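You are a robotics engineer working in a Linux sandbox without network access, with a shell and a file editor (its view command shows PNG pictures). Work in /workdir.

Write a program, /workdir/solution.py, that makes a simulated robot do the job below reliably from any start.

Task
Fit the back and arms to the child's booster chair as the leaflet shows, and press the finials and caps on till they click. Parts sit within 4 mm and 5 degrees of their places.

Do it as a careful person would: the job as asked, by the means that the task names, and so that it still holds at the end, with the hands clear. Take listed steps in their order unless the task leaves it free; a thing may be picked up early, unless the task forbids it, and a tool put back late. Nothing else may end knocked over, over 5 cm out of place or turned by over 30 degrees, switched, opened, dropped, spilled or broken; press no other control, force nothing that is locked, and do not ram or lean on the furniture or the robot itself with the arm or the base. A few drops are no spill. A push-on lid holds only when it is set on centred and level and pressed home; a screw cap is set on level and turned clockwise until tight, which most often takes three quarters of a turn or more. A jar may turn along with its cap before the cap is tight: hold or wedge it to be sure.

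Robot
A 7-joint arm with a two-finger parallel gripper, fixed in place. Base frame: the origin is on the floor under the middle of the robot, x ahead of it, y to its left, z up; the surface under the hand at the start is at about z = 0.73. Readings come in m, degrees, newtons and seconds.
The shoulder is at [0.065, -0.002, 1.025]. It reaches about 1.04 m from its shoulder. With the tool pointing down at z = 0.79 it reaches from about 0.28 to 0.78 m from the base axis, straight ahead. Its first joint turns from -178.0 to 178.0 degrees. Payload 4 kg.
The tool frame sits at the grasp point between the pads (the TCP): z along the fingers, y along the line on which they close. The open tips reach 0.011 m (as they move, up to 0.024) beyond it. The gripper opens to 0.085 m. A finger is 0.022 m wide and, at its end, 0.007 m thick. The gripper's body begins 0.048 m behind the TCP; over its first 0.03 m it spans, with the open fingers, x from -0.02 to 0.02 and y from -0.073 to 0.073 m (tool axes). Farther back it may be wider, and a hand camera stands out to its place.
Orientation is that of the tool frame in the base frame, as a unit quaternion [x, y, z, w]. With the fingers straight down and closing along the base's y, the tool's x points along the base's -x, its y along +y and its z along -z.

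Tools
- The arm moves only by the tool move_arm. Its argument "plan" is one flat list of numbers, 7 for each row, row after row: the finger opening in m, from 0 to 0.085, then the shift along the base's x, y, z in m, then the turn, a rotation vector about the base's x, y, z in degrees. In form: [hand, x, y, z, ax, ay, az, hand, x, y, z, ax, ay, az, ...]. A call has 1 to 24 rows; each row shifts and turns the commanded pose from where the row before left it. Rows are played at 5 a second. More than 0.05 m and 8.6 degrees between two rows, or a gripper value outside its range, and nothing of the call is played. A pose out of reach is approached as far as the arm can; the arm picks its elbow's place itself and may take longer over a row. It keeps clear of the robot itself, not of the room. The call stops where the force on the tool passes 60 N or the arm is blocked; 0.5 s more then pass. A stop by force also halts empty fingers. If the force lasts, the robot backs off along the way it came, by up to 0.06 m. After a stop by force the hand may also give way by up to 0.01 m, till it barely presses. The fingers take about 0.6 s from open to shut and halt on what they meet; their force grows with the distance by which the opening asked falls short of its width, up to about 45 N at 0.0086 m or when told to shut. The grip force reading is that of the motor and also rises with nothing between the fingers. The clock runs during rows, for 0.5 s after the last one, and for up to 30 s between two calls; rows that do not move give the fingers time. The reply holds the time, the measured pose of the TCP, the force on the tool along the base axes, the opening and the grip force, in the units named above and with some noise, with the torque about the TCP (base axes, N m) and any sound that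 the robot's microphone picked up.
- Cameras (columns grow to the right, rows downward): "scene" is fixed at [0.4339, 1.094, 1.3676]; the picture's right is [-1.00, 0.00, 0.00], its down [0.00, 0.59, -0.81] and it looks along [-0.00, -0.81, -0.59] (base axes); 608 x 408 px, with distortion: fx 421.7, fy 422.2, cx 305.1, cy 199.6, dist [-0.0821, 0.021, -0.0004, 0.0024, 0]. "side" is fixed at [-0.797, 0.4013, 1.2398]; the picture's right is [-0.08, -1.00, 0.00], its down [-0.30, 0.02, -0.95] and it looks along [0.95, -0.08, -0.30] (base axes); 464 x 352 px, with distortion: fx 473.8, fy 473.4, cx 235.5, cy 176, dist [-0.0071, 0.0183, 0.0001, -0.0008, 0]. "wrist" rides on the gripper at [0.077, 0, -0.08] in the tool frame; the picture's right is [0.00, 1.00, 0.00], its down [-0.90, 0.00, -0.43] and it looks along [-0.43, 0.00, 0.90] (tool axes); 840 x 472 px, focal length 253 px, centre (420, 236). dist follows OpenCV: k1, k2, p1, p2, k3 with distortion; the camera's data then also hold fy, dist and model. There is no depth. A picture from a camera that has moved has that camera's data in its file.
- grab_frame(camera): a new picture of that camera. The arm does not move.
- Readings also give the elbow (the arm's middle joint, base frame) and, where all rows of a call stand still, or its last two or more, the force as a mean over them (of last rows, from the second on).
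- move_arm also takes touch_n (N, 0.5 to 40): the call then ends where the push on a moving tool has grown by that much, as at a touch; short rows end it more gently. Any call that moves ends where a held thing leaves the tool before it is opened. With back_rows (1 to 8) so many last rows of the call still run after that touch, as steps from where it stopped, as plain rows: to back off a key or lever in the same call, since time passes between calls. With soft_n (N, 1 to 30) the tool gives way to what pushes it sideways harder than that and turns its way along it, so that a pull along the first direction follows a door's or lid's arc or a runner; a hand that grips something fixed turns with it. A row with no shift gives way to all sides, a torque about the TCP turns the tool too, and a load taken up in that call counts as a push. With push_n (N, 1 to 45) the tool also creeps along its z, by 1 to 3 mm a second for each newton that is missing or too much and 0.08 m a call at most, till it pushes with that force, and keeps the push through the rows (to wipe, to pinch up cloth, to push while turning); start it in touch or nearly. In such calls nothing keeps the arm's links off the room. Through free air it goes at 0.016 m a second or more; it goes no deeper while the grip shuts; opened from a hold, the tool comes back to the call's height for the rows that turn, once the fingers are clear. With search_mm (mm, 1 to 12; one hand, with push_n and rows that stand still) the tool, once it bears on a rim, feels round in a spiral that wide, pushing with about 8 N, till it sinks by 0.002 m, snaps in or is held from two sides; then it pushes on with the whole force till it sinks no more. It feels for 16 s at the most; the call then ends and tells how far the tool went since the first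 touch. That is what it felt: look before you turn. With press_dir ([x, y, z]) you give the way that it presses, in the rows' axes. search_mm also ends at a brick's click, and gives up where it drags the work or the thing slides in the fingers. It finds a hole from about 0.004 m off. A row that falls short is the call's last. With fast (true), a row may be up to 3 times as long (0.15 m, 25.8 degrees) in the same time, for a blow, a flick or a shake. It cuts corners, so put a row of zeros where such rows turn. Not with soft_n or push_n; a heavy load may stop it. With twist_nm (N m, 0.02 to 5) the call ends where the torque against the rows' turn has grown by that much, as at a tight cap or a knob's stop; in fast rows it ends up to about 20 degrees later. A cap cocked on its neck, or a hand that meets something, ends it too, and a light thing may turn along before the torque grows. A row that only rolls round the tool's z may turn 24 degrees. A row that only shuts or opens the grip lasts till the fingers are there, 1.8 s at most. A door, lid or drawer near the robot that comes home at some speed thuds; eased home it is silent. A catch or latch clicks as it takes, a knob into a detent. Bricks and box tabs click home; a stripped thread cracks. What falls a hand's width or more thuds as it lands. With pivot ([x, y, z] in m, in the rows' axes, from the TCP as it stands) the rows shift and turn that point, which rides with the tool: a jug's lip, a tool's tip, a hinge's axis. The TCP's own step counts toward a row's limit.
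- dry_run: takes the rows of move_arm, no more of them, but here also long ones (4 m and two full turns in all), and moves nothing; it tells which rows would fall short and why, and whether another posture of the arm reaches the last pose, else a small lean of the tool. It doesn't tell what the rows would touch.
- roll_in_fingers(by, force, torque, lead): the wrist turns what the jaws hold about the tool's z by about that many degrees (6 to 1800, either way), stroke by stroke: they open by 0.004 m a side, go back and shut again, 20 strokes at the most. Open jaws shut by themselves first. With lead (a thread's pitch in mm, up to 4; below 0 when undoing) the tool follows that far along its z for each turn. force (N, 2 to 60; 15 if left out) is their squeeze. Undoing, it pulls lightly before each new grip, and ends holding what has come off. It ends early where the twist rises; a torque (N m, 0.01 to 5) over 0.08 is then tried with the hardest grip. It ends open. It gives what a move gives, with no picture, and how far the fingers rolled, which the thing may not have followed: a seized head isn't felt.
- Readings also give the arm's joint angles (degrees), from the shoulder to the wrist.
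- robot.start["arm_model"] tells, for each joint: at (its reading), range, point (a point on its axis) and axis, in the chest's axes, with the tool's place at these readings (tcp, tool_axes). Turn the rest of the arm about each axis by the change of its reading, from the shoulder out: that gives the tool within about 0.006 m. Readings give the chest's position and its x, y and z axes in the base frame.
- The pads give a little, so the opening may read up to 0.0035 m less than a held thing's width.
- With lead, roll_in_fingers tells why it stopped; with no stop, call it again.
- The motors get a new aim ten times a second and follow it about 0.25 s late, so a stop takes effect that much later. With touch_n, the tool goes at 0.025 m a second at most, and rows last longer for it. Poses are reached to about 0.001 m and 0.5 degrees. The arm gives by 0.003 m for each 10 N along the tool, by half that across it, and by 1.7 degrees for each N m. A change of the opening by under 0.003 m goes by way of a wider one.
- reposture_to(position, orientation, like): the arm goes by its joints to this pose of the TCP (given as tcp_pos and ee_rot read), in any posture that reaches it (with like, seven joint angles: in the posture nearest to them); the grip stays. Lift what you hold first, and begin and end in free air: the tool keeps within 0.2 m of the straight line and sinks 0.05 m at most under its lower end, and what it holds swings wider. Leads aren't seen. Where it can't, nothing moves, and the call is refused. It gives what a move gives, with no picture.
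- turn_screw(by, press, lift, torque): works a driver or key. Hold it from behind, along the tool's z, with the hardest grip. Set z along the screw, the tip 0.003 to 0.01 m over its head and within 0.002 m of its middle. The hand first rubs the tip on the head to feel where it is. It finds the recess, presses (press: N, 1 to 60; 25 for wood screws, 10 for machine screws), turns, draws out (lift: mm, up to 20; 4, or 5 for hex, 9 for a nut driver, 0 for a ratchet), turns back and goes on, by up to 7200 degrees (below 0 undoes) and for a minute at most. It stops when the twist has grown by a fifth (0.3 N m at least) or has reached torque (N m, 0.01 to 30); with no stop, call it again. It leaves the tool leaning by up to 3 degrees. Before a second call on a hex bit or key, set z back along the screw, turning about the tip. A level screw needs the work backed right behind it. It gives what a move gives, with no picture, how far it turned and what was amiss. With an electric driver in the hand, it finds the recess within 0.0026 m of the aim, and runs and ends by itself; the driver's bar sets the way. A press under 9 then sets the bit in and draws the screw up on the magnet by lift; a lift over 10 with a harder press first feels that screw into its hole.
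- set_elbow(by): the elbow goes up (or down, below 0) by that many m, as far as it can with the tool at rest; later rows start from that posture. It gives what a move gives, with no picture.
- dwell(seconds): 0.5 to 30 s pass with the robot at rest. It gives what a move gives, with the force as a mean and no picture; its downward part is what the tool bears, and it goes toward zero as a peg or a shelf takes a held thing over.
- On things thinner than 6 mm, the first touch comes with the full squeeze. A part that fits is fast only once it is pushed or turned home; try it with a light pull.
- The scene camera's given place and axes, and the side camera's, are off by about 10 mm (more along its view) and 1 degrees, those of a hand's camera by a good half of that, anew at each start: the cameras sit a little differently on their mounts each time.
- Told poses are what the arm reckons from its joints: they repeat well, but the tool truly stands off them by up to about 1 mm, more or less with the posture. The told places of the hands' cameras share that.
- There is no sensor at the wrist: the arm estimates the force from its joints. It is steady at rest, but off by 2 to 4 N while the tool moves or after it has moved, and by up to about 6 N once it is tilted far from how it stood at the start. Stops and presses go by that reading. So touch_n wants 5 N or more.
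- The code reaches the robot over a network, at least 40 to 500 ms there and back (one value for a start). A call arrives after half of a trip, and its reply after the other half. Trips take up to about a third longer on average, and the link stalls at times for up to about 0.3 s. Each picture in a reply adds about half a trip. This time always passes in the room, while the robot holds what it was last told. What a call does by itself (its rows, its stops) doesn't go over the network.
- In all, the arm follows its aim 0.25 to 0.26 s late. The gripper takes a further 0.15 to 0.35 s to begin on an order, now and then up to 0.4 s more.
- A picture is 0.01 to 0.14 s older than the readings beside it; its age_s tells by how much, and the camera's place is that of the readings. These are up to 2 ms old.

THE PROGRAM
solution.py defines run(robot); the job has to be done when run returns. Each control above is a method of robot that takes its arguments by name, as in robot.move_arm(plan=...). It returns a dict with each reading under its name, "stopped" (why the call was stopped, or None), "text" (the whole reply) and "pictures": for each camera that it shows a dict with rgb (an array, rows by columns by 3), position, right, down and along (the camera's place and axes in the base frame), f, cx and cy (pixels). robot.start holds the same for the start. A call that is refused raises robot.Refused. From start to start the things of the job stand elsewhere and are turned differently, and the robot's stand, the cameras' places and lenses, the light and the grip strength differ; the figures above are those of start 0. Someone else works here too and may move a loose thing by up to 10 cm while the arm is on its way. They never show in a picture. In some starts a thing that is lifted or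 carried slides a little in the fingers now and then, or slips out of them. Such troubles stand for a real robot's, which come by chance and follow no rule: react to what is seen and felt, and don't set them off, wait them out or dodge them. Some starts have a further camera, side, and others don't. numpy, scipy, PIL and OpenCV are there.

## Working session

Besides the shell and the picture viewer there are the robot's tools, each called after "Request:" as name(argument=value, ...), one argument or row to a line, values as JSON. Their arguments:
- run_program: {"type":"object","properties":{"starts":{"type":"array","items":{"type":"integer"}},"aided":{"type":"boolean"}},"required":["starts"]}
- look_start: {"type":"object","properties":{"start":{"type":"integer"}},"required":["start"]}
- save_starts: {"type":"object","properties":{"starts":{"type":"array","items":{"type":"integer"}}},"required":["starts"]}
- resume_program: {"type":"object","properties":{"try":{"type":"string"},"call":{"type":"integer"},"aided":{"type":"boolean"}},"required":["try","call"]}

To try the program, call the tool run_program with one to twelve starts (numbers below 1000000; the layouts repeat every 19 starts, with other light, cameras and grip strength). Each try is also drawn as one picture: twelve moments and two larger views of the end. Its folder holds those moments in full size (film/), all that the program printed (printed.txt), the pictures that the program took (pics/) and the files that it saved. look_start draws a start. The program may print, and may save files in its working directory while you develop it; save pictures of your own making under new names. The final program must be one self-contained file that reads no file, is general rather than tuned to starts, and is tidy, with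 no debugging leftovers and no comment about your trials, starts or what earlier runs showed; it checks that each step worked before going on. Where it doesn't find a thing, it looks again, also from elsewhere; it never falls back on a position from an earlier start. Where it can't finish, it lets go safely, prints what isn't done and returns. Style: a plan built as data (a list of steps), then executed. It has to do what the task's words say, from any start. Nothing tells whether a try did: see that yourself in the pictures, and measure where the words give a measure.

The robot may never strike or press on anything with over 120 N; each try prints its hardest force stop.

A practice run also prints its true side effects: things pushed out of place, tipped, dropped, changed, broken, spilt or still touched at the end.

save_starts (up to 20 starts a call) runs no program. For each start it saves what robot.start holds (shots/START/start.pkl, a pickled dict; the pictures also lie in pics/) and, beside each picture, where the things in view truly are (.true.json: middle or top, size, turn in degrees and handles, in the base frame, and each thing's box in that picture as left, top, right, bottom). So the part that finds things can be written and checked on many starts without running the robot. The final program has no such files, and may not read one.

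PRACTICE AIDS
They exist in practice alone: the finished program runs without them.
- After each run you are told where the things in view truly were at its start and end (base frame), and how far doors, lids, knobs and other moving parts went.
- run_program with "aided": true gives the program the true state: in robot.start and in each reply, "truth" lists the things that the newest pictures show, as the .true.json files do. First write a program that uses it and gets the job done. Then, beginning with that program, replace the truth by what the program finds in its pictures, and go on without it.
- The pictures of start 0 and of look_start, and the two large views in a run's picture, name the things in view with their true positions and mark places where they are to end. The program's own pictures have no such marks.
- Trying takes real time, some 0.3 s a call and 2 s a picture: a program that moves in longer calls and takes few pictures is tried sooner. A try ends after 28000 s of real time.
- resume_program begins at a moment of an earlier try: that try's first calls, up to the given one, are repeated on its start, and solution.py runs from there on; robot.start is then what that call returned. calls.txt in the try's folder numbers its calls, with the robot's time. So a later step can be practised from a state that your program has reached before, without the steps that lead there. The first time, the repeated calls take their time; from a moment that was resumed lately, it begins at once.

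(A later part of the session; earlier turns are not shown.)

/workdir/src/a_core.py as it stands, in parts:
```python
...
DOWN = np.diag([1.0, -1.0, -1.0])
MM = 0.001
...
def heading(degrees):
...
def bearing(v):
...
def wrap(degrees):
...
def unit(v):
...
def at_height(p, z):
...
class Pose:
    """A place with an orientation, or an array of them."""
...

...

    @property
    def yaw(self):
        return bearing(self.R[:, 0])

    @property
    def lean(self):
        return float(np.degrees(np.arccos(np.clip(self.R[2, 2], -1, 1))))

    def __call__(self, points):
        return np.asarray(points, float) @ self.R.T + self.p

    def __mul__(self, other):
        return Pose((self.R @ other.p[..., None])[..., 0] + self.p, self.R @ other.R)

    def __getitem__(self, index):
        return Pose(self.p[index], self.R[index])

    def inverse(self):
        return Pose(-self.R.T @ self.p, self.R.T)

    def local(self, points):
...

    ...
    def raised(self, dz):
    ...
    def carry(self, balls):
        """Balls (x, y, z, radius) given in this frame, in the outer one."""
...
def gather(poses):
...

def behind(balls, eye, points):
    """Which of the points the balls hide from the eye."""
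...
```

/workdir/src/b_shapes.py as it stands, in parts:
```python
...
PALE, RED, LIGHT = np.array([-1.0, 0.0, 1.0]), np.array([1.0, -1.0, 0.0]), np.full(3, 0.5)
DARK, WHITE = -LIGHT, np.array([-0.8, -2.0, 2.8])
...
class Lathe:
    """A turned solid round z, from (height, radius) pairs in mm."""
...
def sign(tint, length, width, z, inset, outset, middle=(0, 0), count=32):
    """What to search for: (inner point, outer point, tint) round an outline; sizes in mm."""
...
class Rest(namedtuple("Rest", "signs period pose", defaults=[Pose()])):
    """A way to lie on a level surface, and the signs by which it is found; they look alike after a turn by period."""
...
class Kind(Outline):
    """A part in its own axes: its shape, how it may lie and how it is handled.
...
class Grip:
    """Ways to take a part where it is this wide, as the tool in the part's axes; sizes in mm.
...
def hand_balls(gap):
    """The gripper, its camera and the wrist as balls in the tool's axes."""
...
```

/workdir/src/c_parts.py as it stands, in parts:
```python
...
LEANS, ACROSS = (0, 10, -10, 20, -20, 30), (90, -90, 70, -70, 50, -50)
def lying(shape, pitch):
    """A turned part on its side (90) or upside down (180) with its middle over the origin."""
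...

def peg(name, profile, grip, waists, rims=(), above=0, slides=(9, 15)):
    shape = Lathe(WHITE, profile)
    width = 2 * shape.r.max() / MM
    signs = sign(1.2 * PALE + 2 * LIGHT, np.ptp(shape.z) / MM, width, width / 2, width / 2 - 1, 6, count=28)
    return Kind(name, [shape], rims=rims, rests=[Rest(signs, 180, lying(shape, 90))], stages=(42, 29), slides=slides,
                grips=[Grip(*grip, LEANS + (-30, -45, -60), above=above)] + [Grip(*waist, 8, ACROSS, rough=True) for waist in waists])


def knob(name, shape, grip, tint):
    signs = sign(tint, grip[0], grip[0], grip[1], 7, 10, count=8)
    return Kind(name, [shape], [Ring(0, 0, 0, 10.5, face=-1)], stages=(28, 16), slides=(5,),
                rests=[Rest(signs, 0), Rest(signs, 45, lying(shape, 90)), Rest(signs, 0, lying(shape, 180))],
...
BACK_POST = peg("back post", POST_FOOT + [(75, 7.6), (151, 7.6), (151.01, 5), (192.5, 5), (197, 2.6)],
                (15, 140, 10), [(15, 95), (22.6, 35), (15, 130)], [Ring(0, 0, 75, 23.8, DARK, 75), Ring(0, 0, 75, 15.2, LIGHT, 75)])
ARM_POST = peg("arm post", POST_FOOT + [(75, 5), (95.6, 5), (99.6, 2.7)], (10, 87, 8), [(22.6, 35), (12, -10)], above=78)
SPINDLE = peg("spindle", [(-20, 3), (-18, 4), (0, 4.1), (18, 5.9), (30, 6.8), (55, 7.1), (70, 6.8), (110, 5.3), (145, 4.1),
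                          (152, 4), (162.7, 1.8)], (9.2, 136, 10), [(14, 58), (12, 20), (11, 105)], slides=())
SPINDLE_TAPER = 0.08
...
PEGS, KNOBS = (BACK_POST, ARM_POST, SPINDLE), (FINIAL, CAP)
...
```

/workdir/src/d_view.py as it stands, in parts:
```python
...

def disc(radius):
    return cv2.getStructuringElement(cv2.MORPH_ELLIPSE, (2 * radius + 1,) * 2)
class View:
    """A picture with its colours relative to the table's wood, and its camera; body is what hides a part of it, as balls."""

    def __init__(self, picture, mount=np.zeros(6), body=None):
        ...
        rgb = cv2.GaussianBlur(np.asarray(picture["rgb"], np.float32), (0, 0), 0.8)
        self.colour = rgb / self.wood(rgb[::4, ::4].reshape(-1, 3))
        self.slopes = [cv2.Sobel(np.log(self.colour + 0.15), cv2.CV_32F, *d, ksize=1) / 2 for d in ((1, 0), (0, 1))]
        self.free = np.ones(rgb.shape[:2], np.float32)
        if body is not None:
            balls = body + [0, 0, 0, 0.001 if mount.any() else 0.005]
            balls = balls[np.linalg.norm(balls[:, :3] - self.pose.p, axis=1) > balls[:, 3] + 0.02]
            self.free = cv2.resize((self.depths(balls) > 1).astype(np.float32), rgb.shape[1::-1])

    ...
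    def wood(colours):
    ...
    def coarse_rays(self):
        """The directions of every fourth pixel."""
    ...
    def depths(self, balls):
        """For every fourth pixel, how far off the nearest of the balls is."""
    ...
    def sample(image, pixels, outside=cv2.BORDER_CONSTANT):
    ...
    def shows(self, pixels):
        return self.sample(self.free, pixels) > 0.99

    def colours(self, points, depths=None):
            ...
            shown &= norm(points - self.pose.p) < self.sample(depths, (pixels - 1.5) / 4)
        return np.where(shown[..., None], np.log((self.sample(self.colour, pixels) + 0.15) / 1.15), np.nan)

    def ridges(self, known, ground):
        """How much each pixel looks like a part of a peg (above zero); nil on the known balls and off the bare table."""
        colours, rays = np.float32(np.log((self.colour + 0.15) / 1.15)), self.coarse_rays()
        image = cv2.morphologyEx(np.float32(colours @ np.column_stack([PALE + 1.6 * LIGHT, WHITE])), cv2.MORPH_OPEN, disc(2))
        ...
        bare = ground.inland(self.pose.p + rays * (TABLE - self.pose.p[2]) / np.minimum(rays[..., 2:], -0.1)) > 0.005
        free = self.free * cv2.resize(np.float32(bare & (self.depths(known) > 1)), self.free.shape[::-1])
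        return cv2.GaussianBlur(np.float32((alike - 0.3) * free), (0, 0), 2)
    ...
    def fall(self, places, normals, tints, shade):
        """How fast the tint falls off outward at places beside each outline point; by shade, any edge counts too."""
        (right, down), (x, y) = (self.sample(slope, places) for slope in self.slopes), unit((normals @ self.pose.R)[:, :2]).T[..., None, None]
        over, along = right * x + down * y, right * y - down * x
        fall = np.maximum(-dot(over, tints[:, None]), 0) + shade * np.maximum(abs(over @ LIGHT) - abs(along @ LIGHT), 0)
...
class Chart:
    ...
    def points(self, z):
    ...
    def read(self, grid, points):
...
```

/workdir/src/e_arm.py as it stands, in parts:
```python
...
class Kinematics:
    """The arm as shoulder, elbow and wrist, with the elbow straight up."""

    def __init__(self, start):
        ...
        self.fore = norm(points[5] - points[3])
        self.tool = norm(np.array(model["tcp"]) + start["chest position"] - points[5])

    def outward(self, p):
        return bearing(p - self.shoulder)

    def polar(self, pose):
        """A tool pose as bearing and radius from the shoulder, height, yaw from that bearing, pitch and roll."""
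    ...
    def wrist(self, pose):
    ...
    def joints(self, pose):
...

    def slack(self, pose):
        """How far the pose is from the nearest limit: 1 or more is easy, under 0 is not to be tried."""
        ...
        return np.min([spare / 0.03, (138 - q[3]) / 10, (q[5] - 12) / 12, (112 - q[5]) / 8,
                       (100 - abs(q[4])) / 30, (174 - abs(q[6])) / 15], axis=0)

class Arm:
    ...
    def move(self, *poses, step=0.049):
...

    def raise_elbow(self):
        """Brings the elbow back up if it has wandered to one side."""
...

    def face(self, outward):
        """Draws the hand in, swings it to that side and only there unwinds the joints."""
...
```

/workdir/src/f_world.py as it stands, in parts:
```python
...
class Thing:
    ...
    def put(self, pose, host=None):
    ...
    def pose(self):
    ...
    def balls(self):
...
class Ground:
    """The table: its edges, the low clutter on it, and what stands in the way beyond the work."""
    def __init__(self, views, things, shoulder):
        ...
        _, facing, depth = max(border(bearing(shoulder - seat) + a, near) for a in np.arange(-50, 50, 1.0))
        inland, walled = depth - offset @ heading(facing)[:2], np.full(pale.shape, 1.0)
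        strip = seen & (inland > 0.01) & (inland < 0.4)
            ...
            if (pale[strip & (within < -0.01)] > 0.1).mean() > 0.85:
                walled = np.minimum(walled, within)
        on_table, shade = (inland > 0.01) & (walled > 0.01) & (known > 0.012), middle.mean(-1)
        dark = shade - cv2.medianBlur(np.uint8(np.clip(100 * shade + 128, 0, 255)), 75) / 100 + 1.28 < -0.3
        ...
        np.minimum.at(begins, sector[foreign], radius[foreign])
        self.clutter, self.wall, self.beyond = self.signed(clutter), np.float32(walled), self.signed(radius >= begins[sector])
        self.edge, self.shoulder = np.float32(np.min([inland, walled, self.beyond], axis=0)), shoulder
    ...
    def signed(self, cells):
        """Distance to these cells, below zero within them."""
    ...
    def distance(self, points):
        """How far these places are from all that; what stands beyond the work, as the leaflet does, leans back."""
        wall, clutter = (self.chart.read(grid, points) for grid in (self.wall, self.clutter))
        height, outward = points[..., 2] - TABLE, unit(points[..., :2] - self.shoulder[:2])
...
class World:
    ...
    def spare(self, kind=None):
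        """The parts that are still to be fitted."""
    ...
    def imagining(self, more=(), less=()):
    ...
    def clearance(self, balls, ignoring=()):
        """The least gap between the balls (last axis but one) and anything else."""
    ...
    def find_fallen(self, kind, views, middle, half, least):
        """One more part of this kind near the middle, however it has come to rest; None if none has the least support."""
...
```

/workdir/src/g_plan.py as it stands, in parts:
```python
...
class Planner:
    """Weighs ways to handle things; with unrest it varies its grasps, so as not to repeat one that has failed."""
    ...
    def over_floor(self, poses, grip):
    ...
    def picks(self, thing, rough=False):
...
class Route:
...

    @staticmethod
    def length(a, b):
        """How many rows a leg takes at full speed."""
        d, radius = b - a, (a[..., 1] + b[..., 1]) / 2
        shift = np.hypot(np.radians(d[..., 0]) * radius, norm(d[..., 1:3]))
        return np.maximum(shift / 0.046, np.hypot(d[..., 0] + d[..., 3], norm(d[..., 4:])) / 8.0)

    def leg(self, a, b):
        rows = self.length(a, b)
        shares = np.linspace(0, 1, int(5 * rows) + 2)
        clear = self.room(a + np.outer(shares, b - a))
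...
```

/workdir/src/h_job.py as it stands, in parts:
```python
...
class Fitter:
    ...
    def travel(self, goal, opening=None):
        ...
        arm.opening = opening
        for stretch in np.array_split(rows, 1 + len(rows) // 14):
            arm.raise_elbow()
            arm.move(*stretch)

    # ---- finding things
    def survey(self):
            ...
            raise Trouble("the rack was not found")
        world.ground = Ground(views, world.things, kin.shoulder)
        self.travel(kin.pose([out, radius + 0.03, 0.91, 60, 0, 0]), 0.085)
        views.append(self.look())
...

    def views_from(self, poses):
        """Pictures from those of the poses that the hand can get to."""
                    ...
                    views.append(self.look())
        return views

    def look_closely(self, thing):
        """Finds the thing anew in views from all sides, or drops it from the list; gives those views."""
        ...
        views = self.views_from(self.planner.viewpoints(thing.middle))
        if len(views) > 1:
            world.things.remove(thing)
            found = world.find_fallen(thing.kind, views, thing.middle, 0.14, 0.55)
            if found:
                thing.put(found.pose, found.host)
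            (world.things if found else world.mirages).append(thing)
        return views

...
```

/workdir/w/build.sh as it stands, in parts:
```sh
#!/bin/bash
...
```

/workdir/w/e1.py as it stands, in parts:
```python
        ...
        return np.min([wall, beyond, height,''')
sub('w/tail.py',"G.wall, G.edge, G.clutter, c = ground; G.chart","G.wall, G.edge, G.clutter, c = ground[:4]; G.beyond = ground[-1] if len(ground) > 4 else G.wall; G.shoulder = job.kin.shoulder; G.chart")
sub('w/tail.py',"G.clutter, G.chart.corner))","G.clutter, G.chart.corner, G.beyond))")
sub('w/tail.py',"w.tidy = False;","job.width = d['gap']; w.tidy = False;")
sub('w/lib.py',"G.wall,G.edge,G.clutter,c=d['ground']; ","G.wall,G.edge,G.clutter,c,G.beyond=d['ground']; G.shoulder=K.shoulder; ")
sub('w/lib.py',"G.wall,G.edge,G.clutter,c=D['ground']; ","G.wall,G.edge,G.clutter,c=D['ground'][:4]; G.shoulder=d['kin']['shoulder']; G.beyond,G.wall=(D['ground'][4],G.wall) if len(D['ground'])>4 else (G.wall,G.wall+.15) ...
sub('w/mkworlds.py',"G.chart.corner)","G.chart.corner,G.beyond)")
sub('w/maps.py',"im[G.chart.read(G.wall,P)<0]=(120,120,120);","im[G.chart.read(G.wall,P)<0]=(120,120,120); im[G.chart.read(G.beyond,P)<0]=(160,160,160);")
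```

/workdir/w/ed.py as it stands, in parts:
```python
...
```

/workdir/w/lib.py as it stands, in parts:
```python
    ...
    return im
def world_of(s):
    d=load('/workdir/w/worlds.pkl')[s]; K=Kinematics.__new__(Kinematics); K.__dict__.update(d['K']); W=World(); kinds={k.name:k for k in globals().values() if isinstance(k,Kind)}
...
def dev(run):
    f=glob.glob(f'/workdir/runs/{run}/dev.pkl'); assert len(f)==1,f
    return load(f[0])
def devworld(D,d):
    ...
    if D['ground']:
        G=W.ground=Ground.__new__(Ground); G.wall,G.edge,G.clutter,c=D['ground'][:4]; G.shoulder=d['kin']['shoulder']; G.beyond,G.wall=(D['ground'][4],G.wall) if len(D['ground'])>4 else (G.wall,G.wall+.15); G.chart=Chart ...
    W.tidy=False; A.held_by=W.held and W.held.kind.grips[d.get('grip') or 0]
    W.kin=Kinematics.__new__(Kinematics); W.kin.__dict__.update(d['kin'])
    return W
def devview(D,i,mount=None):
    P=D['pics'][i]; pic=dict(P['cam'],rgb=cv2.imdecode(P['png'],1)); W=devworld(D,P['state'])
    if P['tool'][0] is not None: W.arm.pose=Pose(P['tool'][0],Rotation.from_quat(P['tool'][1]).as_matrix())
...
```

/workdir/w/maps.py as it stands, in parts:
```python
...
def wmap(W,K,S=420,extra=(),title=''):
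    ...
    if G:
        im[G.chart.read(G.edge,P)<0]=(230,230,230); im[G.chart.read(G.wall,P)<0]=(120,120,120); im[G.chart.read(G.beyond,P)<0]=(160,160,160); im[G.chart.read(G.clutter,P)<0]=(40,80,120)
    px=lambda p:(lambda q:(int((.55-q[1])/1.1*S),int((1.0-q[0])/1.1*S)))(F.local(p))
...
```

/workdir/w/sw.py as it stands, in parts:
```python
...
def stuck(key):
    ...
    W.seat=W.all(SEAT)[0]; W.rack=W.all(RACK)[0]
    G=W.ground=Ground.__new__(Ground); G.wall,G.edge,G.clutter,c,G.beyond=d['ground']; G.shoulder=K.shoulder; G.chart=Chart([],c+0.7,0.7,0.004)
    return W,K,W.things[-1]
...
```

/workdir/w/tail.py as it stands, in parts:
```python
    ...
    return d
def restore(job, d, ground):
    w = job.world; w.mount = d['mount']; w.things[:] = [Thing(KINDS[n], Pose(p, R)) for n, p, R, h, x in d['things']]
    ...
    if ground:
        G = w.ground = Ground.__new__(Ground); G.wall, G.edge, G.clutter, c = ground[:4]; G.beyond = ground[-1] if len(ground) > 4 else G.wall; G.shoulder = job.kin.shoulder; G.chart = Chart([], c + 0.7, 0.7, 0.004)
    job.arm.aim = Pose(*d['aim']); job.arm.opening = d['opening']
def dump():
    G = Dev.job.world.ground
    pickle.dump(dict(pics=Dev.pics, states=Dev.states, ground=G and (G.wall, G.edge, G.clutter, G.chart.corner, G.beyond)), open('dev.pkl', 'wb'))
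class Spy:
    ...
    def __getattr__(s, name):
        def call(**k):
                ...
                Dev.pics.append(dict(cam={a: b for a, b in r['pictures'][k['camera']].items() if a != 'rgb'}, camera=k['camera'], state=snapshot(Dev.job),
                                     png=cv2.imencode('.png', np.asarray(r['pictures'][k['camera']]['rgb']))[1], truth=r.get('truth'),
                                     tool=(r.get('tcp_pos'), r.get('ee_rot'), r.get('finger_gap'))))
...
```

```bash
cd /workdir/w && cat > elb3.py <<'E'
from lib import *
A=np.load('elb.npy'); W,K=world_of(2)
q=K.joints(K.pose(A[:,:6])); nat=-0.47*q[6]+0.9*q[4]-0.45*q[0]
I=[i for i in range(1,len(A)-1) if A[i,7]==0 and abs(A[i,9])>75 and A[i,1]>0.335]
print(len(I))
for i in I[::2]:
    d=nat[i+1]-nat[i]; print(A[i,:6].round(2),'before',int(A[i,9]),'after',int(A[i,6]),'next',int(A[i+1,6]),'rows',int(A[i+1,8]),'| pred from after',int(A[i,6]+d),'from before',int(A[i,9]+d))
E
python3 elb3.py | tail -45
```

```text
[91.    0.62  0.8  33.   10.    0.  ] before -105 after -19 next 21 rows 8 | pred from after 14 from before -71
[ 74.     0.68   0.8  152.     0.     0.  ] before -80 after -20 next 0 rows 11 | pred from after 7 from before -52
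[  37.      0.59    0.91 -167.    -11.      0.  ] before 100 after 56 next -1 rows 12 | pred from after 11 from before 55
[ 34.     0.53   0.99 -73.   -10.     0.  ] before 85 after 36 next 31 rows 8 | pred from after 51 from before 100
[  48.      0.52    0.84 -137.     20.      0.  ] before 105 after 39 next 25 rows 7 | pred from after 32 from before 98
[83.    0.63  0.79 40.    0.    0.  ] before -100 after -32 next -72 rows 7 | pred from after -55 from before -123
[56.    0.68  0.9  78.   23.    0.  ] before -87 after -47 next -20 rows 8 | pred from after -19 from before -59
[  63.      0.58    0.85 -118.      0.      0.  ] before 84 after 32 next -32 rows 12 | pred from after -13 from before 38
[84.    0.55  1.08  0.   30.    0.  ] before -86 after -65 next -28 rows 4 | pred from after -65 from before -86
[ 67.     0.56   0.79 -89.     0.     0.  ] before 115 after 49 next 8 rows 13 | pred from after 25 from before 91
[50.    0.51  0.91 60.    0.    0.  ] before -81 after -62 next -27 rows 7 | pred from after -38 from before -57
[ 78.     0.55   0.82 -61.     0.     0.  ] before 93 after 49 next 72 rows 4 | pred from after 63 from before 107
[84.   0.5  0.8 89.   0.   0. ] before -118 after -43 next 7 rows 8 | pred from after -14 from before -89
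[83.    0.48  0.81 81.    0.    0.  ] before -117 after -14 next 35 rows 8 | pred from after 14 from before -88
[ 81.    0.6   0.8 120.   10.    0. ] before -113 after -25 next 30 rows 11 | pred from after 16 from before -71
[73.    0.74  0.79  4.   20.    0.  ] before -80 after -37 next 0 rows 8 | pred from after -5 from before -48
[52.    0.63  0.91 98.   10.    0.  ] before -91 after -35 next -9 rows 12 | pred from after -2 from before -58
[77.    0.48  0.8  89.    0.    0.  ] before -128 after -51 next 0 rows 8 | pred from after -22 from before -99
[70.    0.45  0.8  24.    0.    0.  ] before -96 after -35 next -36 rows 3 | pred from after -35 from before -96
[39.    0.43  0.91 98.   11.    0.  ] before -101 after -39 next 10 rows 9 | pred from after 6 from before -55
[ 38.     0.65   0.85 -70.    40.     0.  ] before 148 after 37 next -58 rows 11 | pred from after -38 from before 72
[84.    0.78  0.8  21.   20.    0.  ] before -81 after -19 next 13 rows 10 | pred from after 31 from before -30
[45.    0.51  0.83 82.    0.    0.  ] before -94 after -40 next 3 rows 8 | pred from after -11 from before -65
[54.    0.55  0.9  56.    0.    1.  ] before -131 after -50 next -11 rows 8 | pred from after -21 from before -102
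[  58.      0.52    0.82 -112.     46.      6.  ] before 98 after 50 next 20 rows 8 | pred from after 14 from before 62
[83.    0.46  0.8  89.    0.    0.  ] before -106 after -53 next -1 rows 8 | pred from after -25 from before -78
[70.   0.5  0.8 32.  10.   0. ] before -84 after -62 next -11 rows 13 | pred from after -23 from before -45
[  20.      0.44    0.8  -110.      0.      0.  ] before 137 after 8 next -41 rows 11 | pred from after -23 from before 105
[61.    0.54  0.78 45.    0.    0.  ] before -91 after -24 next -4 rows 8 | pred from after -11 from before -78
[15.    0.71  0.8  27.   20.    0.  ] before -102 after -33 next 11 rows 4 | pred from after 3 from before -65
[ 7.    0.71  0.95 -1.   15.   -9.  ] before -92 after -38 next -41 rows 11 | pred from after -65 from before -119
[ 50.     0.56   0.8  -95.    30.     0.  ] before 109 after 44 next -71 rows 12 | pred from after -29 from before 35
[24.    0.59  0.8  58.    0.    0.  ] before -107 after -35 next -12 rows 4 | pred from after -20 from before -92
[ 52.     0.49   0.86 -89.     0.     0.  ] before 100 after 46 next 72 rows 8 | pred from after 80 from before 134
[76.    0.62  0.79 89.    0.    0.  ] before -106 after -58 next -22 rows 8 | pred from after -29 from before -77
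[ 87.     0.66   0.79 -95.    30.     0.  ] before 87 after 2 next -106 rows 12 | pred from after -75 from before 9
[79.    0.66  0.8  93.   10.    0.  ] before -86 after -6 next 31 rows 11 | pred from after 43 from before -36
[61.    0.55  0.91 60.    0.    0.  ] before -84 after -65 next -35 rows 7 | pred from after -45 from before -64
[ 28.     0.43   0.86 129.     0.     0.  ] before -92 after -73 next -30 rows 8 | pred from after -44 from before -63
[38.    0.41  0.93 66.   19.    1.  ] before -103 after -27 next -7 rows 9 | pred from after 33 from before -42
[59.    0.41  0.84 23.    0.    0.  ] before -152 after -69 next -73 rows 3 | pred from after -69 from before -152
[72.    0.39  0.78 54.    0.    0.  ] before -135 after -67 next -48 rows 4 | pred from after -52 from before -120
[50.    0.34  0.83 53.    0.    0.  ] before -88 after -66 next -50 rows 4 | pred from after -51 from before -73
[ 92.    0.6   0.9 -34.   37.    0. ] before 232 after 104 next 189 rows 9 | pred from after 123 from before 251
[56.    0.37  0.8   3.    0.    0.  ] before -99 after -26 next -28 rows 7 | pred from after -26 from before -99
```

```bash
cd /workdir/w && grep -n "==\|!!\|find_fallen" ../runs/036_start187/dev.txt | grep -v "let_go\|press\|lower\|verify" | sed -n '/spindle/,$p' | cut -c1-130 | head -70; cat > t2.py <<'E'
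from lib import *
from maps import wmap
ims=[]
for a in sys.argv[1:]:
    run,i=a.split(':'); D=dev(run); W=devworld(D,D['states'][int(i)]); K=W.kin
    ims.append(wmap(W,K,S=560,title=a,extra=[t for t in W.spare() if t.kind in PEGS and t.host is None]))
cv2.imwrite('a.png',np.hstack(ims))
E
```

```text
515:[302 679.6] == fit (state 74) spindle 
516:[302 679.6] == take (state 75) cost 0.1 spindle 0 None
524:[308 693.8] == set_down (state 76) cost 0.1 spindle 0 seat
527:[309 697.2] !!  set_down forced drop
528:[309 697.2] !!  fit forced drop
529:[309 697.2] == recover (state 77)
532:[311 700.2] == search (state 78)
544:[321 717.3]     find_fallen spindle [0.65  0.295 0.74 ] lean 92 None TRUE e4 t92
546:[321 717.3] == look_closely (state 79) spindle
561:[335 777.9]     find_fallen spindle [0.65  0.294 0.737] lean 93 None TRUE e2 t92
563:[335 777.9] == fit (state 80) spindle 
564:[335 777.9] == rearrange (state 81) spindle 
565:[335 777.9] == rearrange (state 82) cap  
566:[335 777.9] == take (state 83) cost -0.0 cap 1 None
573:[341 813.9] == set_down (state 84) cost -0.0 cap 1 None
583:[349 835.2] == pull (state 86) cost 0.5 seat None None
593:[358 856.0] == search (state 87)
605:[368 872.1] == rearrange (state 88) spindle 
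606:[368 872.1] == pull (state 89) cost 8.6 seat None None
614:[375 889.5] == search (state 90)
626:[385 905.9] == rearrange (state 91) spindle 
627:[385 905.9] == take (state 92) cost -1.5 spindle 0 None
636:[392 928.8] == set_down (state 93) cost -1.5 spindle 0 seat
662:[402 946.1] == fit (state 98) spindle 
663:[402 946.1] == rearrange (state 99) spindle 
664:[402 946.1] == take (state 100) cost 0.4 spindle 0 None
672:[408 958.9] == set_down (state 101) cost 0.4 spindle 0 seat
699:[419 978.4] == fit (state 106) spindle 
700:[419 978.4] == rearrange (state 107) spindle 
701:[419 978.4] == take (state 108) cost 0.3 spindle 0 None
710:[426 993.2] == set_down (state 109) cost 0.3 spindle 0 seat
736:[436 1009.7] == fit (state 114) spindle 
737:[436 1009.7] == rearrange (state 115) spindle 
738:[436 1009.7] == take (state 116) cost 2.4 spindle 0 None
746:[442 1022.2] == set_down (state 117) cost 2.4 spindle 0 seat
773:[453 1042.2] == fit (state 122) spindle 
774:[453 1042.2] == rearrange (state 123) spindle 
775:[453 1042.2] == rearrange (state 124) spindle 
776:[453 1042.2] !!  fit there is no way to bring the spindle to its place
777:[453 1042.2] == recover (state 125)
780:[455 1049.9] == search (state 126)
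793:[466 1068.9] == fit (state 127) spindle 
794:[466 1068.9] == rearrange (state 128) spindle 
795:[466 1068.9] == rearrange (state 129) spindle 
796:[466 1068.9] !!  fit there is no way to bring the spindle to its place
797:[466 1068.9] == recover (state 130)
800:[468 1075.8] == search (state 131)
812:[478 1090.0] == fit (state 132) spindle 
813:[478 1090.0] == rearrange (state 133) spindle 
814:[478 1090.0] == rearrange (state 134) spindle 
815:[478 1090.0] !!  fit there is no way to bring the spindle to its place
816:[478 1090.0] == recover (state 135)
819:[480 1097.0] == search (state 136)
831:[490 1112.3] == fit (state 137) spindle 
832:[490 1112.3] == rearrange (state 138) spindle 
833:[490 1112.3] == rearrange (state 139) spindle 
834:[490 1112.3] !!  fit there is no way to bring the spindle to its place
835:[490 1112.3] == give_up (state 140)
```

```bash
cd /workdir/w && python3 t2.py 036_start187:80 036_start187:91; cat > t3.py <<'E'
from lib import *
D=dev('036_start187'); W=devworld(D,D['states'][91]); K=W.kin; P=Planner(W,K)
t=[t for t in W.spare(SPINDLE) if not t.host][0]; print(K.polar(Pose(t.middle,DOWN))[:3], wrap(bearing(t.pose.R[:,2])-K.outward(t.middle)))
f=lambda:[(round(g.width*1000),round(g.opening*1000),round(float(c.min()),1)) for g,c,*_ in P.picks(t,True)]
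print(f())
with W.imagining(less=[u for u in W.things if u is not t]): print('alone',f())
with W.imagining(less=[u for u in W.spare() if u is not t]): print('no spare',f())
for g in SPINDLE.grips:
    aimed=t.pose*SPINDLE.spins[None]*g.grasps[:,None]; ok=(abs(aimed.R[...,2,1])<.51)&(aimed.R[...,2,2]<-.3)
    ps=P.over_floor(aimed,g)[ok]; sl=np.minimum(K.slack(ps),K.slack(ps.raised(.05))); 
    for p,s in zip(ps,sl):
        if s>-0.3: print(round(g.width*1000),K.polar(p).round(2),round(s,2),[round(float(W.clearance(p.raised(dz).carry(hand_balls(g.opening)[hand_balls(g.opening)[:,2]<.012]))),3) for dz in (0,.04)])
E
python3 t3.py | head -40
```

```text
[26.49751681  0.66009843  0.7370875 ] -163.82678617892788
[]
alone [(12, 27, 8.8)]
no spare []
9 [ 22.2    0.6    0.78  22.05  48.31 -28.37] 0.1 [-0.015, -0.015]
9 [ 22.21   0.6    0.78  22.03  33.31 -28.37] 1.14 [-0.025, -0.024]
9 [ 23.19   0.6    0.8   20.18  32.99 -13.39] 0.91 [-0.013, -0.013]
14 [  24.95    0.68    0.78 -160.71   -3.31   28.37] -0.08 [-0.02, -0.018]
14 [  25.9     0.68    0.78 -162.53   -2.99   13.39] 1.11 [-0.024, -0.023]
14 [  26.89    0.67    0.78 -164.3    -2.91   -1.59] 0.6 [-0.008, -0.008]
14 [ 24.95   0.68   0.78  19.29   3.31 -28.37] -0.08 [-0.02, -0.018]
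14 [ 25.9    0.68   0.78  17.47   2.99 -13.39] 1.11 [-0.02, -0.017]
14 [26.89  0.67  0.78 15.7   2.91  1.59] 2.09 [-0.001, 0.003]
14 [27.68  0.67  0.77 14.13  3.03 16.57] 2.68 [-0.006, 0.001]
14 [  24.76    0.67    0.78 -160.51  -23.31   28.37] 1.87 [-0.028, -0.027]
14 [  25.73    0.67    0.79 -162.36  -22.99   13.39] 2.16 [-0.031, -0.027]
14 [  26.77    0.67    0.78 -164.18  -22.91   -1.59] 0.95 [-0.016, -0.013]
14 [  27.6     0.66    0.78 -165.8   -23.03  -16.57] 0.51 [-0.036, -0.034]
14 [ 24.76   0.67   0.78  19.49  23.31 -28.37] 1.87 [-0.028, -0.027]
14 [ 25.73   0.67   0.79  17.64  22.99 -13.39] 2.16 [-0.031, -0.027]
14 [26.77  0.67  0.78 15.82 22.91  1.59] 0.95 [-0.016, -0.013]
14 [27.6   0.66  0.78 14.2  23.03 16.57] 0.51 [-0.036, -0.034]
14 [  24.69    0.67    0.78 -160.45  -43.31   28.37] 0.55 [-0.046, -0.036]
14 [  25.63    0.67    0.78 -162.27  -42.99   13.39] 0.05 [-0.042, -0.041]
14 [ 24.69   0.67   0.78  19.55  43.31 -28.37] 0.55 [-0.046, -0.036]
14 [ 25.63   0.67   0.78  17.73  42.99 -13.39] 0.05 [-0.042, -0.041]
12 [  26.81    0.71    0.78 -163.45   -2.99   13.39] -0.04 [-0.016, -0.01]
12 [  27.72    0.71    0.78 -165.13   -2.91   -1.59] 0.55 [-0.007, 0.012]
12 [ 26.81   0.71   0.78  16.55   2.99 -13.39] -0.04 [-0.005, -0.003]
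12 [27.72  0.71  0.78 14.87  2.91  1.59] 0.89 [0.011, 0.014]
12 [28.44  0.71  0.77 13.37  3.03 16.57] 1.52 [0.009, 0.039]
12 [  25.77    0.71    0.78 -161.53  -23.31   28.37] 1.94 [-0.035, -0.023]
12 [  26.66    0.71    0.79 -163.3   -22.99   13.39] 2.28 [-0.028, -0.018]
12 [  27.62    0.7     0.78 -165.03  -22.91   -1.59] 1.22 [-0.022, -0.02]
12 [  28.37    0.7     0.78 -166.57  -23.03  -16.57] 0.19 [-0.022, -0.022]
12 [ 25.77   0.71   0.78  18.47  23.31 -28.37] 1.94 [-0.035, -0.023]
12 [ 26.66   0.71   0.79  16.7   22.99 -13.39] 2.28 [-0.028, -0.022]
12 [27.62  0.7   0.78 14.97 22.91  1.59] 1.37 [-0.007, -0.0]
12 [28.37  0.7   0.78 13.43 23.03 16.57] 0.9 [-0.012, -0.002]
12 [  26.56    0.7     0.76 -162.32  -43.31   28.37] 0.54 [-0.04, -0.025]
```

View /workdir/w/a.png

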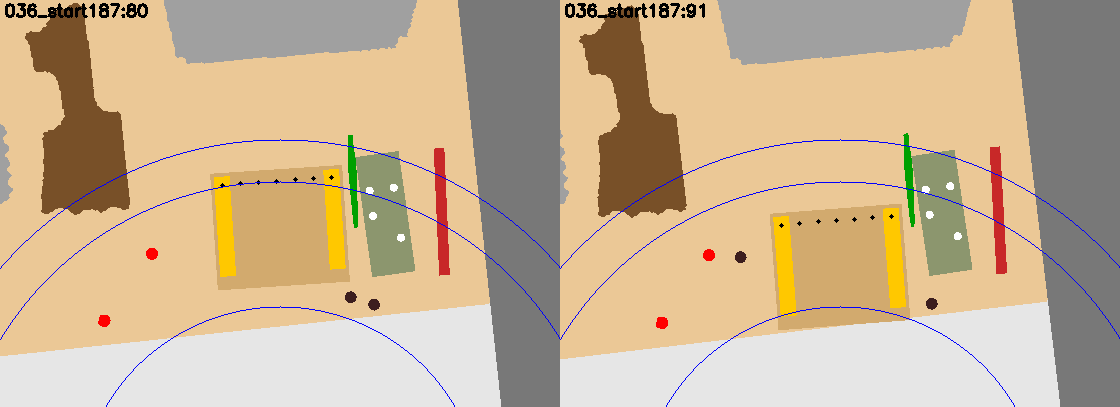

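```bash
cd /workdir/w && python3 - <<'E'
from ed import *
# compact views
sub(D,'''def disc(radius):''','''GRAIN = 4096


def disc(radius):''')
sub(D,'''    """A picture with its colours relative to the table's wood, and its camera; body is what hides a part of it, as balls."""''',
'''    """A picture and its camera; body is what hides a part of it, as balls.

    Colours are kept as logarithms relative to the table's wood, in steps of 1 / GRAIN."""''')
cut(D,'''        self.colour = rgb /''','''        if body is not None:''','''        self.logs = np.int16(GRAIN * np.log((rgb / self.wood(rgb[::4, ::4].reshape(-1, 3)) + 0.15) / 1.15))
        self.slopes = [cv2.Sobel(self.logs, cv2.CV_16S, *d, ksize=1) for d in ((1, 0), (0, 1))]
        self.free = np.full(rgb.shape[:2], 255, np.uint8)
''')
sub(D,'cv2.resize((self.depths(balls) > 1).astype(np.float32), rgb.shape[1::-1])','cv2.resize(np.uint8(255 * (self.depths(balls) > 1)), rgb.shape[1::-1])')
sub(D,'self.sample(self.free, pixels) > 0.99','self.sample(self.free, pixels) > 252')
sub(D,'np.log((self.sample(self.colour, pixels) + 0.15) / 1.15), np.nan)','np.float32(self.sample(self.logs, pixels)) / GRAIN, np.nan)')
sub(D,'np.float32(np.log((self.colour + 0.15) / 1.15)), self.coarse_rays()','np.float32(self.logs) / GRAIN, self.coarse_rays()')
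sub(D,'free = self.free * cv2.resize','free = self.free / 255 * cv2.resize')
sub(D,'''        (right, down), (x, y) = (self.sample(slope, places) for slope in self.slopes), unit((normals @ self.pose.R)[:, :2]).T[..., None, None]
''','''        right, down = (self.sample(slope, places) for slope in self.slopes)
        x, y = np.float32(unit((normals @ self.pose.R)[:, :2]).T[..., None, None] / (2 * GRAIN))
''')
# elbow and walls
sub(A,'''def behind(''','''def off_walls(walls, points):
    """How far the points are from upright walls, each given as its normal (x, y) and its distance along that."""
    return (walls[:, 2] - points[..., :2] @ walls[:, :2].T).min(-1, initial=1.0)


def behind(''')
sub(E,'''    """The arm as shoulder, elbow and wrist, with the elbow straight up."""''','''    """The arm as shoulder, elbow and wrist, with the elbow straight up; it has to stay clear of the walls."""''')
sub(E,'''points[5])

    def outward''','''points[5])
        self.walls = np.zeros((0, 3))

    def outward''')
sub(E,'''    def slack(self, pose):''','''    @staticmethod
    def sway(joints):
        """How far the elbow wanders to the left as the wrist turns to these angles."""
        return (0.9 * joints[4] - 0.47 * joints[6]) * MM

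    def elbow(self, joints):
        out, aside = self.upper * np.sin(np.radians(joints[1])), self.sway(joints)
        return self.shoulder + out[..., None] * heading(joints[0]) + aside[..., None] * heading(joints[0] + 90)

    def slack(self, pose):''')
sub(E,'''(174 - abs(q[6])) / 15], axis=0)''','''(174 - abs(q[6])) / 15, (off_walls(self.walls, self.elbow(q)) - 0.11) / 0.03], axis=0)''')
cut(E,'''    def raise_elbow(self):''','''    def face(''','''    @property
    def sway(self):
        return (self.reply["elbow"] - self.kin.shoulder) @ heading(bearing(self.kin.wrist(self.pose)) + 90)

    def raise_elbow(self):
        """Brings the elbow back up if it has wandered to one side."""
        if abs(self.sway) > 0.065:
            self.reply = self.robot.set_elbow(by=0.15)
            self.aim = self.pose

    def follow(self, poses):
        """Moves through the poses, with a halt wherever the elbow would wander too far."""
        while poses:
            self.raise_elbow()
            sways = self.kin.sway(self.kin.joints(gather([self.aim, *poses])))
            count = max(np.cumprod(abs(self.sway + sways[1:] - sways[0]) < 0.085).sum(), 3)
            self.move(*poses[:count])
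            poses = poses[count:]

''')
sub(H,'''        for stretch in np.array_split(rows, 1 + len(rows) // 14):
            arm.raise_elbow()
            arm.move(*stretch)
''','''        arm.follow(rows)
''')
sub(F,'''        inland, walled = depth - offset @ heading(facing)[:2], np.full(pale.shape, 1.0)''','''        inland, self.walls = depth - offset @ heading(facing)[:2], np.zeros((0, 3))''')
sub(F,'''                walled = np.minimum(walled, within)
''','''                self.walls = np.vstack([self.walls, at_height(heading(angle), length + seat @ heading(angle))])
        walled = off_walls(self.walls, chart.xy)
''')
sub(F,'''        self.clutter, self.wall, self.beyond = self.signed(clutter), np.float32(walled), self.signed(radius >= begins[sector])''','''        self.clutter, self.beyond = self.signed(clutter), self.signed(radius >= begins[sector])''')
sub(F,'''        wall, clutter = (self.chart.read(grid, points) for grid in (self.wall, self.clutter))''','''        wall, clutter = off_walls(self.walls, points), self.chart.read(self.clutter, points)''')
sub(H,'''        world.ground = Ground(views, world.things, kin.shoulder)
        self.travel''','''        self.chart_ground(views)
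        self.travel''')
sub(H,'''        world.ground = Ground(views, world.things, kin.shoulder)
        if world''','''        self.chart_ground(views)
        if world''')
sub(H,'''    def views_from(self, poses):''','''    def chart_ground(self, views):
        self.world.ground = Ground(views, self.world.things, self.kin.shoulder)
        self.kin.walls = self.world.ground.walls

    def views_from(self, poses):''')
# mirages
cut(H,'''        if len(views) > 1:
            world.things.remove(thing)''','''        return views

    def search''','''        world.things.remove(thing)
        found = len(views) > 1 and world.find_fallen(thing.kind, views, thing.middle, 0.14, 0.55)
        if found:
            thing.put(found.pose, found.host)
        (world.things if found else world.mirages).append(thing)
''')
sub(C,'[(15, 95), (22.6, 35), (15, 130)],','[(15, 95), (22.6, 35), (15, 130), (12, -11), (10, 180)],\n               ')
sub(C,'[(22.6, 35), (12, -10)]','[(22.6, 35), (12, -10), (10, 88)]')
sub(C,'[(14, 58), (12, 20), (11, 105)], slides=())','[(14, 58), (12, 20), (11, 105), (8, -12), (8.2, 150)],\n              slides=())')
sub(C,'[Grip(*waist, 8, ACROSS, rough=True) for waist in waists])','''
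                [Grip(*waist, 8, ACROSS, rough=True, risk=(100 * (waist[1] * MM - shape.z.mean())) ** 2 / 16) for waist in waists])''')
# dev tools
sub('w/tail.py','G.wall, G.edge, G.clutter, c = ground[:4]; G.beyond = ground[-1] if len(ground) > 4 else G.wall;','G.walls, G.edge, G.clutter, c, G.beyond = ground; G.walls = job.kin.walls = planes(G.walls, c);')
sub('w/tail.py','G and (G.wall, G.edge','G and (G.walls, G.edge')
PL='''def planes(w, c):
    if w.shape[1] == 3: return w
    if w.min() > 0.99: return np.zeros((0, 3))
    y, x = np.nonzero(abs(w) < 0.1); k = np.linalg.lstsq(np.column_stack([-(x * 0.004 + c[0]), -(y * 0.004 + c[1]), np.ones(len(x))]), w[y, x], rcond=None)[0]
    return k[None]
'''
sub('w/tail.py','def restore(',PL+'def restore(')
sub('w/tail.py',"png=cv2.imencode('.png', np.asarray(r['pictures'][k['camera']]['rgb']))[1],","png=stash(cv2.imencode('.png', np.asarray(r['pictures'][k['camera']]['rgb']))[1]),")
sub('w/tail.py','def dump():','''def stash(b):
    with open('dev.bin', 'ab') as f: at = f.tell(); f.write(b.tobytes())
    return at, len(b)
def dump():''')
sub('w/lib.py','def world_of(s):',PL+'def world_of(s):')
sub('w/lib.py',"G.wall,G.edge,G.clutter,c,G.beyond=d['ground'];","G.walls,G.edge,G.clutter,c,G.beyond=d['ground']; G.walls=K.walls=planes(G.walls,c);")
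sub('w/sw.py',"G.wall,G.edge,G.clutter,c,G.beyond=d['ground'];","G.walls,G.edge,G.clutter,c,G.beyond=d['ground']; G.walls=K.walls=planes(G.walls,c);")
sub('w/lib.py',"G.wall,G.edge,G.clutter,c=D['ground'][:4]; G.shoulder=d['kin']['shoulder']; G.beyond,G.wall=(D['ground'][4],G.wall) if len(D['ground'])>4 else (G.wall,G.wall+.15);","G.walls,G.edge,G.clutter,c=D['ground'][:4]; G.shoulder=d['kin']['shoulder']; G.beyond=D['ground'][4] if len(D['ground'])>4 else G.walls; G.walls=planes(G.walls,c);")
sub('w/lib.py',"W.kin.__dict__.update(d['kin'])","W.kin.__dict__.update(d['kin']); W.kin.walls=W.ground.walls if W.ground else np.zeros((0,3))")
sub('w/lib.py',"    return load(f[0])","    return dict(load(f[0]),bin=f[0][:-3]+'bin')")
sub('w/lib.py',"rgb=cv2.imdecode(P['png'],1))","rgb=cv2.imdecode(np.fromfile(D['bin'],np.uint8,P['png'][1],offset=P['png'][0]) if isinstance(P['png'],tuple) else P['png'],1))")
sub('w/maps.py','G.chart.read(G.wall,P)','off_walls(G.walls,P)')
E
grep -n "shape.z.mean" ../src/c_parts.py; grep -n "\.wall\b\|\.colour\b" ../src/*.py; python3 mem.py; python3 t3.py | head -4
```

```text
21:                [Grip(*waist, 8, ACROSS, rough=True, risk=(100 * (waist[1] * MM - shape.z.mean())) ** 2 / 16) for waist in waists])
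start 12
imports 82
dev 142 92
views: kept 105 peak 113 rss 269 t 0.4
ground: kept 5 peak 47 rss 295 t 0.5
rack: kept 0 peak 26 rss 296 t 3.6
fallen: kept 0 peak 83 rss 299 t 84.7
fallen: kept 0 peak 29 rss 299 t 16.9
fallen: kept -0 peak 35 rss 299 t 16.9
picks: kept 0 peak 2 rss 299 t 0.2
park: kept 0 peak 38 rss 299 t 1.6
view: kept 0 peak 1 rss 299 t 0.1
route: kept 0 peak 4 rss 299 t 0.4
357
[26.49751681  0.66009843  0.7370875 ] -163.82678617892788
[(8, 23, 9.0)]
alone [(12, 27, 10.1), (8, 23, 5.9)]
no spare [(8, 23, 5.9)]
```

```bash
cd /workdir/w && python3 - <<'E'
from ed import *
cut(C,'def peg(','def knob(','''def peg(name, profile, grip, waists, rims=(), above=0, slides=(9, 15)):
    """It is fitted with the grip (width, height, bite); one that has fallen is taken across a waist (width, height)."""
    shape = Lathe(WHITE, profile)
    width, middle = 2 * shape.r.max() / MM, shape.balls[:, 2].mean() / MM
    signs = sign(1.2 * PALE + 2 * LIGHT, np.ptp(shape.z) / MM, width, width / 2, width / 2 - 1, 6, count=28)
    grips = [Grip(*grip, LEANS + (-30, -45, -60), above=above)]
    grips += [Grip(across, z, 8, ACROSS, rough=True, risk=((z - middle) / 40) ** 2) for across, z in waists]
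    return Kind(name, [shape], rims=rims, rests=[Rest(signs, 180, lying(shape, 90))], grips=grips, stages=(42, 29), slides=slides)


''')
E
./build.sh 'dev_run(robot, resume=("036_start187",91), last=9)'; grep -n "state 91" ../runs/036_start187/dev.txt; python3 -c "
from lib import *
d=dev('036_start187')['states'][91]; print(d['call'],d['step'])"
```

```text
  2038 total
626:[385 905.9] == rearrange (state 91) spindle 
385 9
```

Request:
resume_program(
  try="036_start187",
  call=385,
  aided=true,
)

```text
start 187: the program ran to its end; ended at 955 s after 27 calls; force stops 0; side effects: none; picture: runs/037_start187/film.png
truly, at the start (base frame, m): booster chair seat middle [0.506, 0.364, 0.759], turned -47.0 degrees; chair back post middle [0.725, 0.26, 0.844], turned -43.0 degrees; chair back post middle [0.69, 0.292, 0.844], turned -43.0 degrees; chair arm post middle [0.589, 0.113, 0.795], turned -43.0 degrees; chair arm post middle [0.553, 0.146, 0.795], turned -43.0 degrees; chair spindle middle [0.691, 0.223, 0.826], turned -43.0 degrees; chair spindle middle [0.655, 0.256, 0.826], turned -43.0 degrees; chair spindle middle [0.657, 0.186, 0.826], turned -43.0 degrees; chair spindle middle [0.621, 0.219, 0.826], turned -43.0 degrees; chair spindle middle [0.623, 0.15, 0.826], turned -43.0 degrees; chair armrest middle [0.528, 0.698, 0.736], turned -46.0 degrees; chair armrest middle [0.641, 0.537, 0.736], turned -148.0 degrees; red crest rail middle [0.711, 0.119, 0.747], turned -138.0 degrees; red chair finial middle [0.301, 0.508, 0.741], turned -84.0 degrees; red chair finial middle [0.363, 0.289, 0.741], turned -1.0 degrees; dark armrest cap middle [0.468, 0.153, 0.738], turned -90.0 degrees
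truly, at the end (base frame, m): booster chair seat middle [0.431, 0.294, 0.759], turned -47.0 degrees; chair back post middle [0.572, 0.277, 0.864], turned -32.0 degrees; chair back post middle [0.425, 0.436, 0.864], turned -16.0 degrees; chair arm post middle [0.462, 0.176, 0.815], turned -15.0 degrees; chair arm post middle [0.315, 0.334, 0.815], turned -36.0 degrees; chair spindle middle [0.691, 0.223, 0.826], turned -43.0 degrees; chair spindle middle [0.656, 0.255, 0.826], turned -43.0 degrees; chair spindle middle [0.498, 0.357, 0.846], turned 83.0 degrees; chair spindle middle [0.622, 0.219, 0.826], turned -43.0 degrees; chair spindle middle [0.623, 0.15, 0.826], turned -43.0 degrees; chair armrest middle [0.365, 0.38, 0.857], turned 133.0 degrees; chair armrest middle [0.512, 0.222, 0.857], turned -47.0 degrees; red crest rail middle [0.711, 0.119, 0.747], turned -138.0 degrees; red chair finial middle [0.288, 0.511, 0.741], turned -84.0 degrees; red chair finial middle [0.128, 0.5, 0.741], turned 31.0 degrees; dark armrest cap middle [0.324, 0.459, 0.738], turned 105.0 degrees
finished 954.5
```

```bash
cd /workdir && cut -c1-200 runs/037_start187/dev.txt | grep -v PIC | head -60
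```

```text
[385   0.0] == fit (state 0) spindle 
[385   0.0] == rearrange (state 1) spindle 
[385   0.0] == take (state 2) cost 19.7 spindle 4 None
[386 910.2]   move 10  [0.7329 0.8243] [29 13 23 16] F [-0.9, -1.8, -0.3] T [0.33, -0.2, 0.38] gap 22.8 elb -3
[388 911.5]   move 1  [0.7336 0.8194] [28 13 23 17] F [-2.1, -2.8, 0.5] T [0.37, -0.33, 0.4] gap 22.8 elb -1
[389 914.6]   move 12 {'touch_n': 9.0} [0.7335 0.7602] [28 13 23 17] F [-0.2, -1.3, 1.2] T [0.32, 0.06, 0.23] gap 22.8 elb 5
[390 915.9]   move 1  [0.7334 0.76  ] [28 13 23 17] F [-0.6, -1.4, 0.8] T [0.36, 0.05, 0.23] gap 10.0 elb 5
[391 917.2]   move 3  [0.733  0.8005] [28 13 23 17] F [0.1, -1.5, -1.0] T [0.21, 0.03, 0.21] gap 10.0 elb 0
[391 917.2] == set_down (state 3) cost 19.7 spindle 4 None
[392 922.6]   move 22  [0.6594 0.7859] [ 32 -83  19   0] F [-0.6, -0.3, -0.4] T [0.06, -0.13, 0.26] gap 10.0 elb 36
[393 925.1]   move 9 {'touch_n': 8.0} [0.6603 0.7568] [ 32 -83  19   0] F [-1.2, -1.7, 6.7] T [0.09, 0.11, 0.12] gap 10.0 elb 37
[393 925.1] == let_go (state 4)  None
[394 926.8]   move 1  [0.6601 0.7569] [ 32 -83  19   0] F [0.1, -1.0, 0.9] T [0.16, 0.02, 0.14] gap 28.3 elb 38
[395 927.9]   move 2  [0.6596 0.7825] [ 32 -83  19   0] F [-2.3, -1.8, -0.5] T [0.18, -0.39, 0.26] gap 28.3 elb 37
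[395 927.9] == take (state 5) cost 8.5 spindle 0 None
[396 929.7]   move 4  [0.6585 0.8218] [ 45 -96  45   0] F [1.3, -1.4, -0.9] T [0.07, -0.07, 0.14] gap 24.4 elb 32
[398 931.0]   move 1  [0.6554 0.8195] [ 45 -97  45   0] F [1.5, -1.6, -0.4] T [0.1, -0.04, 0.23] gap 24.4 elb 32
[399 934.3]   move 13 {'touch_n': 9.0} [0.6556 0.7556] [ 45 -97  45   0] F [0.9, -1.3, 0.2] T [0.07, -0.03, 0.13] gap 24.4 elb 31
[400 935.6]   move 1  [0.6556 0.7557] [ 45 -97  45   0] F [1.0, -1.1, 0.4] T [0.05, -0.05, 0.11] gap 8.9 elb 31
[401 936.9]   move 3  [0.6552 0.7959] [ 45 -97  45   0] F [0.7, -2.0, -1.8] T [0.15, -0.21, 0.26] gap 8.9 elb 32
[401 936.9] == set_down (state 6) cost 8.5 spindle 0 seat
[402 941.2]   move 16  [0.5665 0.968 ] [  38 -140  -40   -1] F [-2.1, 0.3, -1.5] T [0.25, -0.18, -0.03] gap 8.9 elb -14
[403 942.4]   move 1  [0.5515 0.9634] [  38 -145  -45    0] F [-2.0, -0.9, -0.2] T [0.25, -0.13, -0.01] gap 8.9 elb -39
[403 942.4] == lower (state 7) seat 
[404 942.4]     fit chair  sup 0.69 n 636 [-1.4  0.7 -1.3  0.4  0.  -0. ] lean 0.4
[404 942.4]     held spindle sup 0.90 ends 0.90 n 131 pads [0.3 0.4 0.1] origin [0.3 2.6 0.1] [-0.8  0.   0.5] lean 1.2 z 0.8173
[404 942.4]        true-held [-2.8  0.1  2.2] tilt 2
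[405 945.2]   move 8 {'touch_n': 9.0} [0.5548 0.9506] [  38 -145  -45    0] F [-2.9, -0.7, -0.7] T [0.21, -0.27, -0.13] gap 8.9 elb -42
[406 945.2]     fit chair  sup 0.65 n 646 [-0.3 -0.1 -1.3  0.4  0.  -0. ] lean 0.4
[406 945.2]     held spindle sup 0.88 ends 0.88 n 131 pads [-0. -0.  0.] origin [ 0.5 -0.1 -0.4] [ 0.   0.3 -0. ] lean 1.2 z 0.8045
[406 945.2]        true-held [-3.  -0.3  2.7] tilt 2
[407 949.4]   move 14 {'touch_n': 9.0} [0.5547 0.9232] [  38 -145  -45    0] F [-3.7, -1.3, -0.6] T [0.1, -0.11, -0.05] gap 8.9 elb -52 stopped in row 14: TOUCH; the commanded pose now lies on the row
[408 949.4]     fit chair  sup 0.66 n 640 [ 0.2 -0.3 -1.   0.3  0.1  0.1] lean 0.4
[408 949.4]     held spindle sup 0.92 ends 0.92 n 106 pads [ 0.1 -0.   0. ] origin [-1.5  0.8  1.4] [-0.3 -0.9  0.2] lean 1.5 z 0.7771
[408 949.4]        true-held [-1.8  0.2  0.9] tilt 3
[408 949.4] == press (state 8) seat  0
[409 951.4]   move 4 {'touch_n': 10.0} [0.5558 0.9226] [  38 -145  -45    0] F [-3.9, -0.4, 6.8] T [0.18, -0.08, -0.06] gap 8.9 elb -55
[409 951.4] == let_go (state 9)  seat
[410 953.2]   move 1  [0.5557 0.9225] [  38 -145  -45    0] F [-2.7, -0.1, 0.0] T [0.09, -0.15, -0.07] gap 26.4 elb -55
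[411 954.5]   move 3  [0.5547 0.9698] [  38 -145  -45    0] F [-1.8, -0.2, -1.2] T [0.26, -0.09, -0.06] gap 26.4 elb -35
[411 954.5] == verify (state 10) spindle
[412 954.5]     fit chair  sup 0.69 n 598 [-0.1  0.1 -1.4  0.4  0.  -0.1] lean 0.4
[412 954.5]     fit chair  sup 0.70 n 597 [ 0.   0.  -1.4  0.4  0.  -0. ] lean 0.4
```

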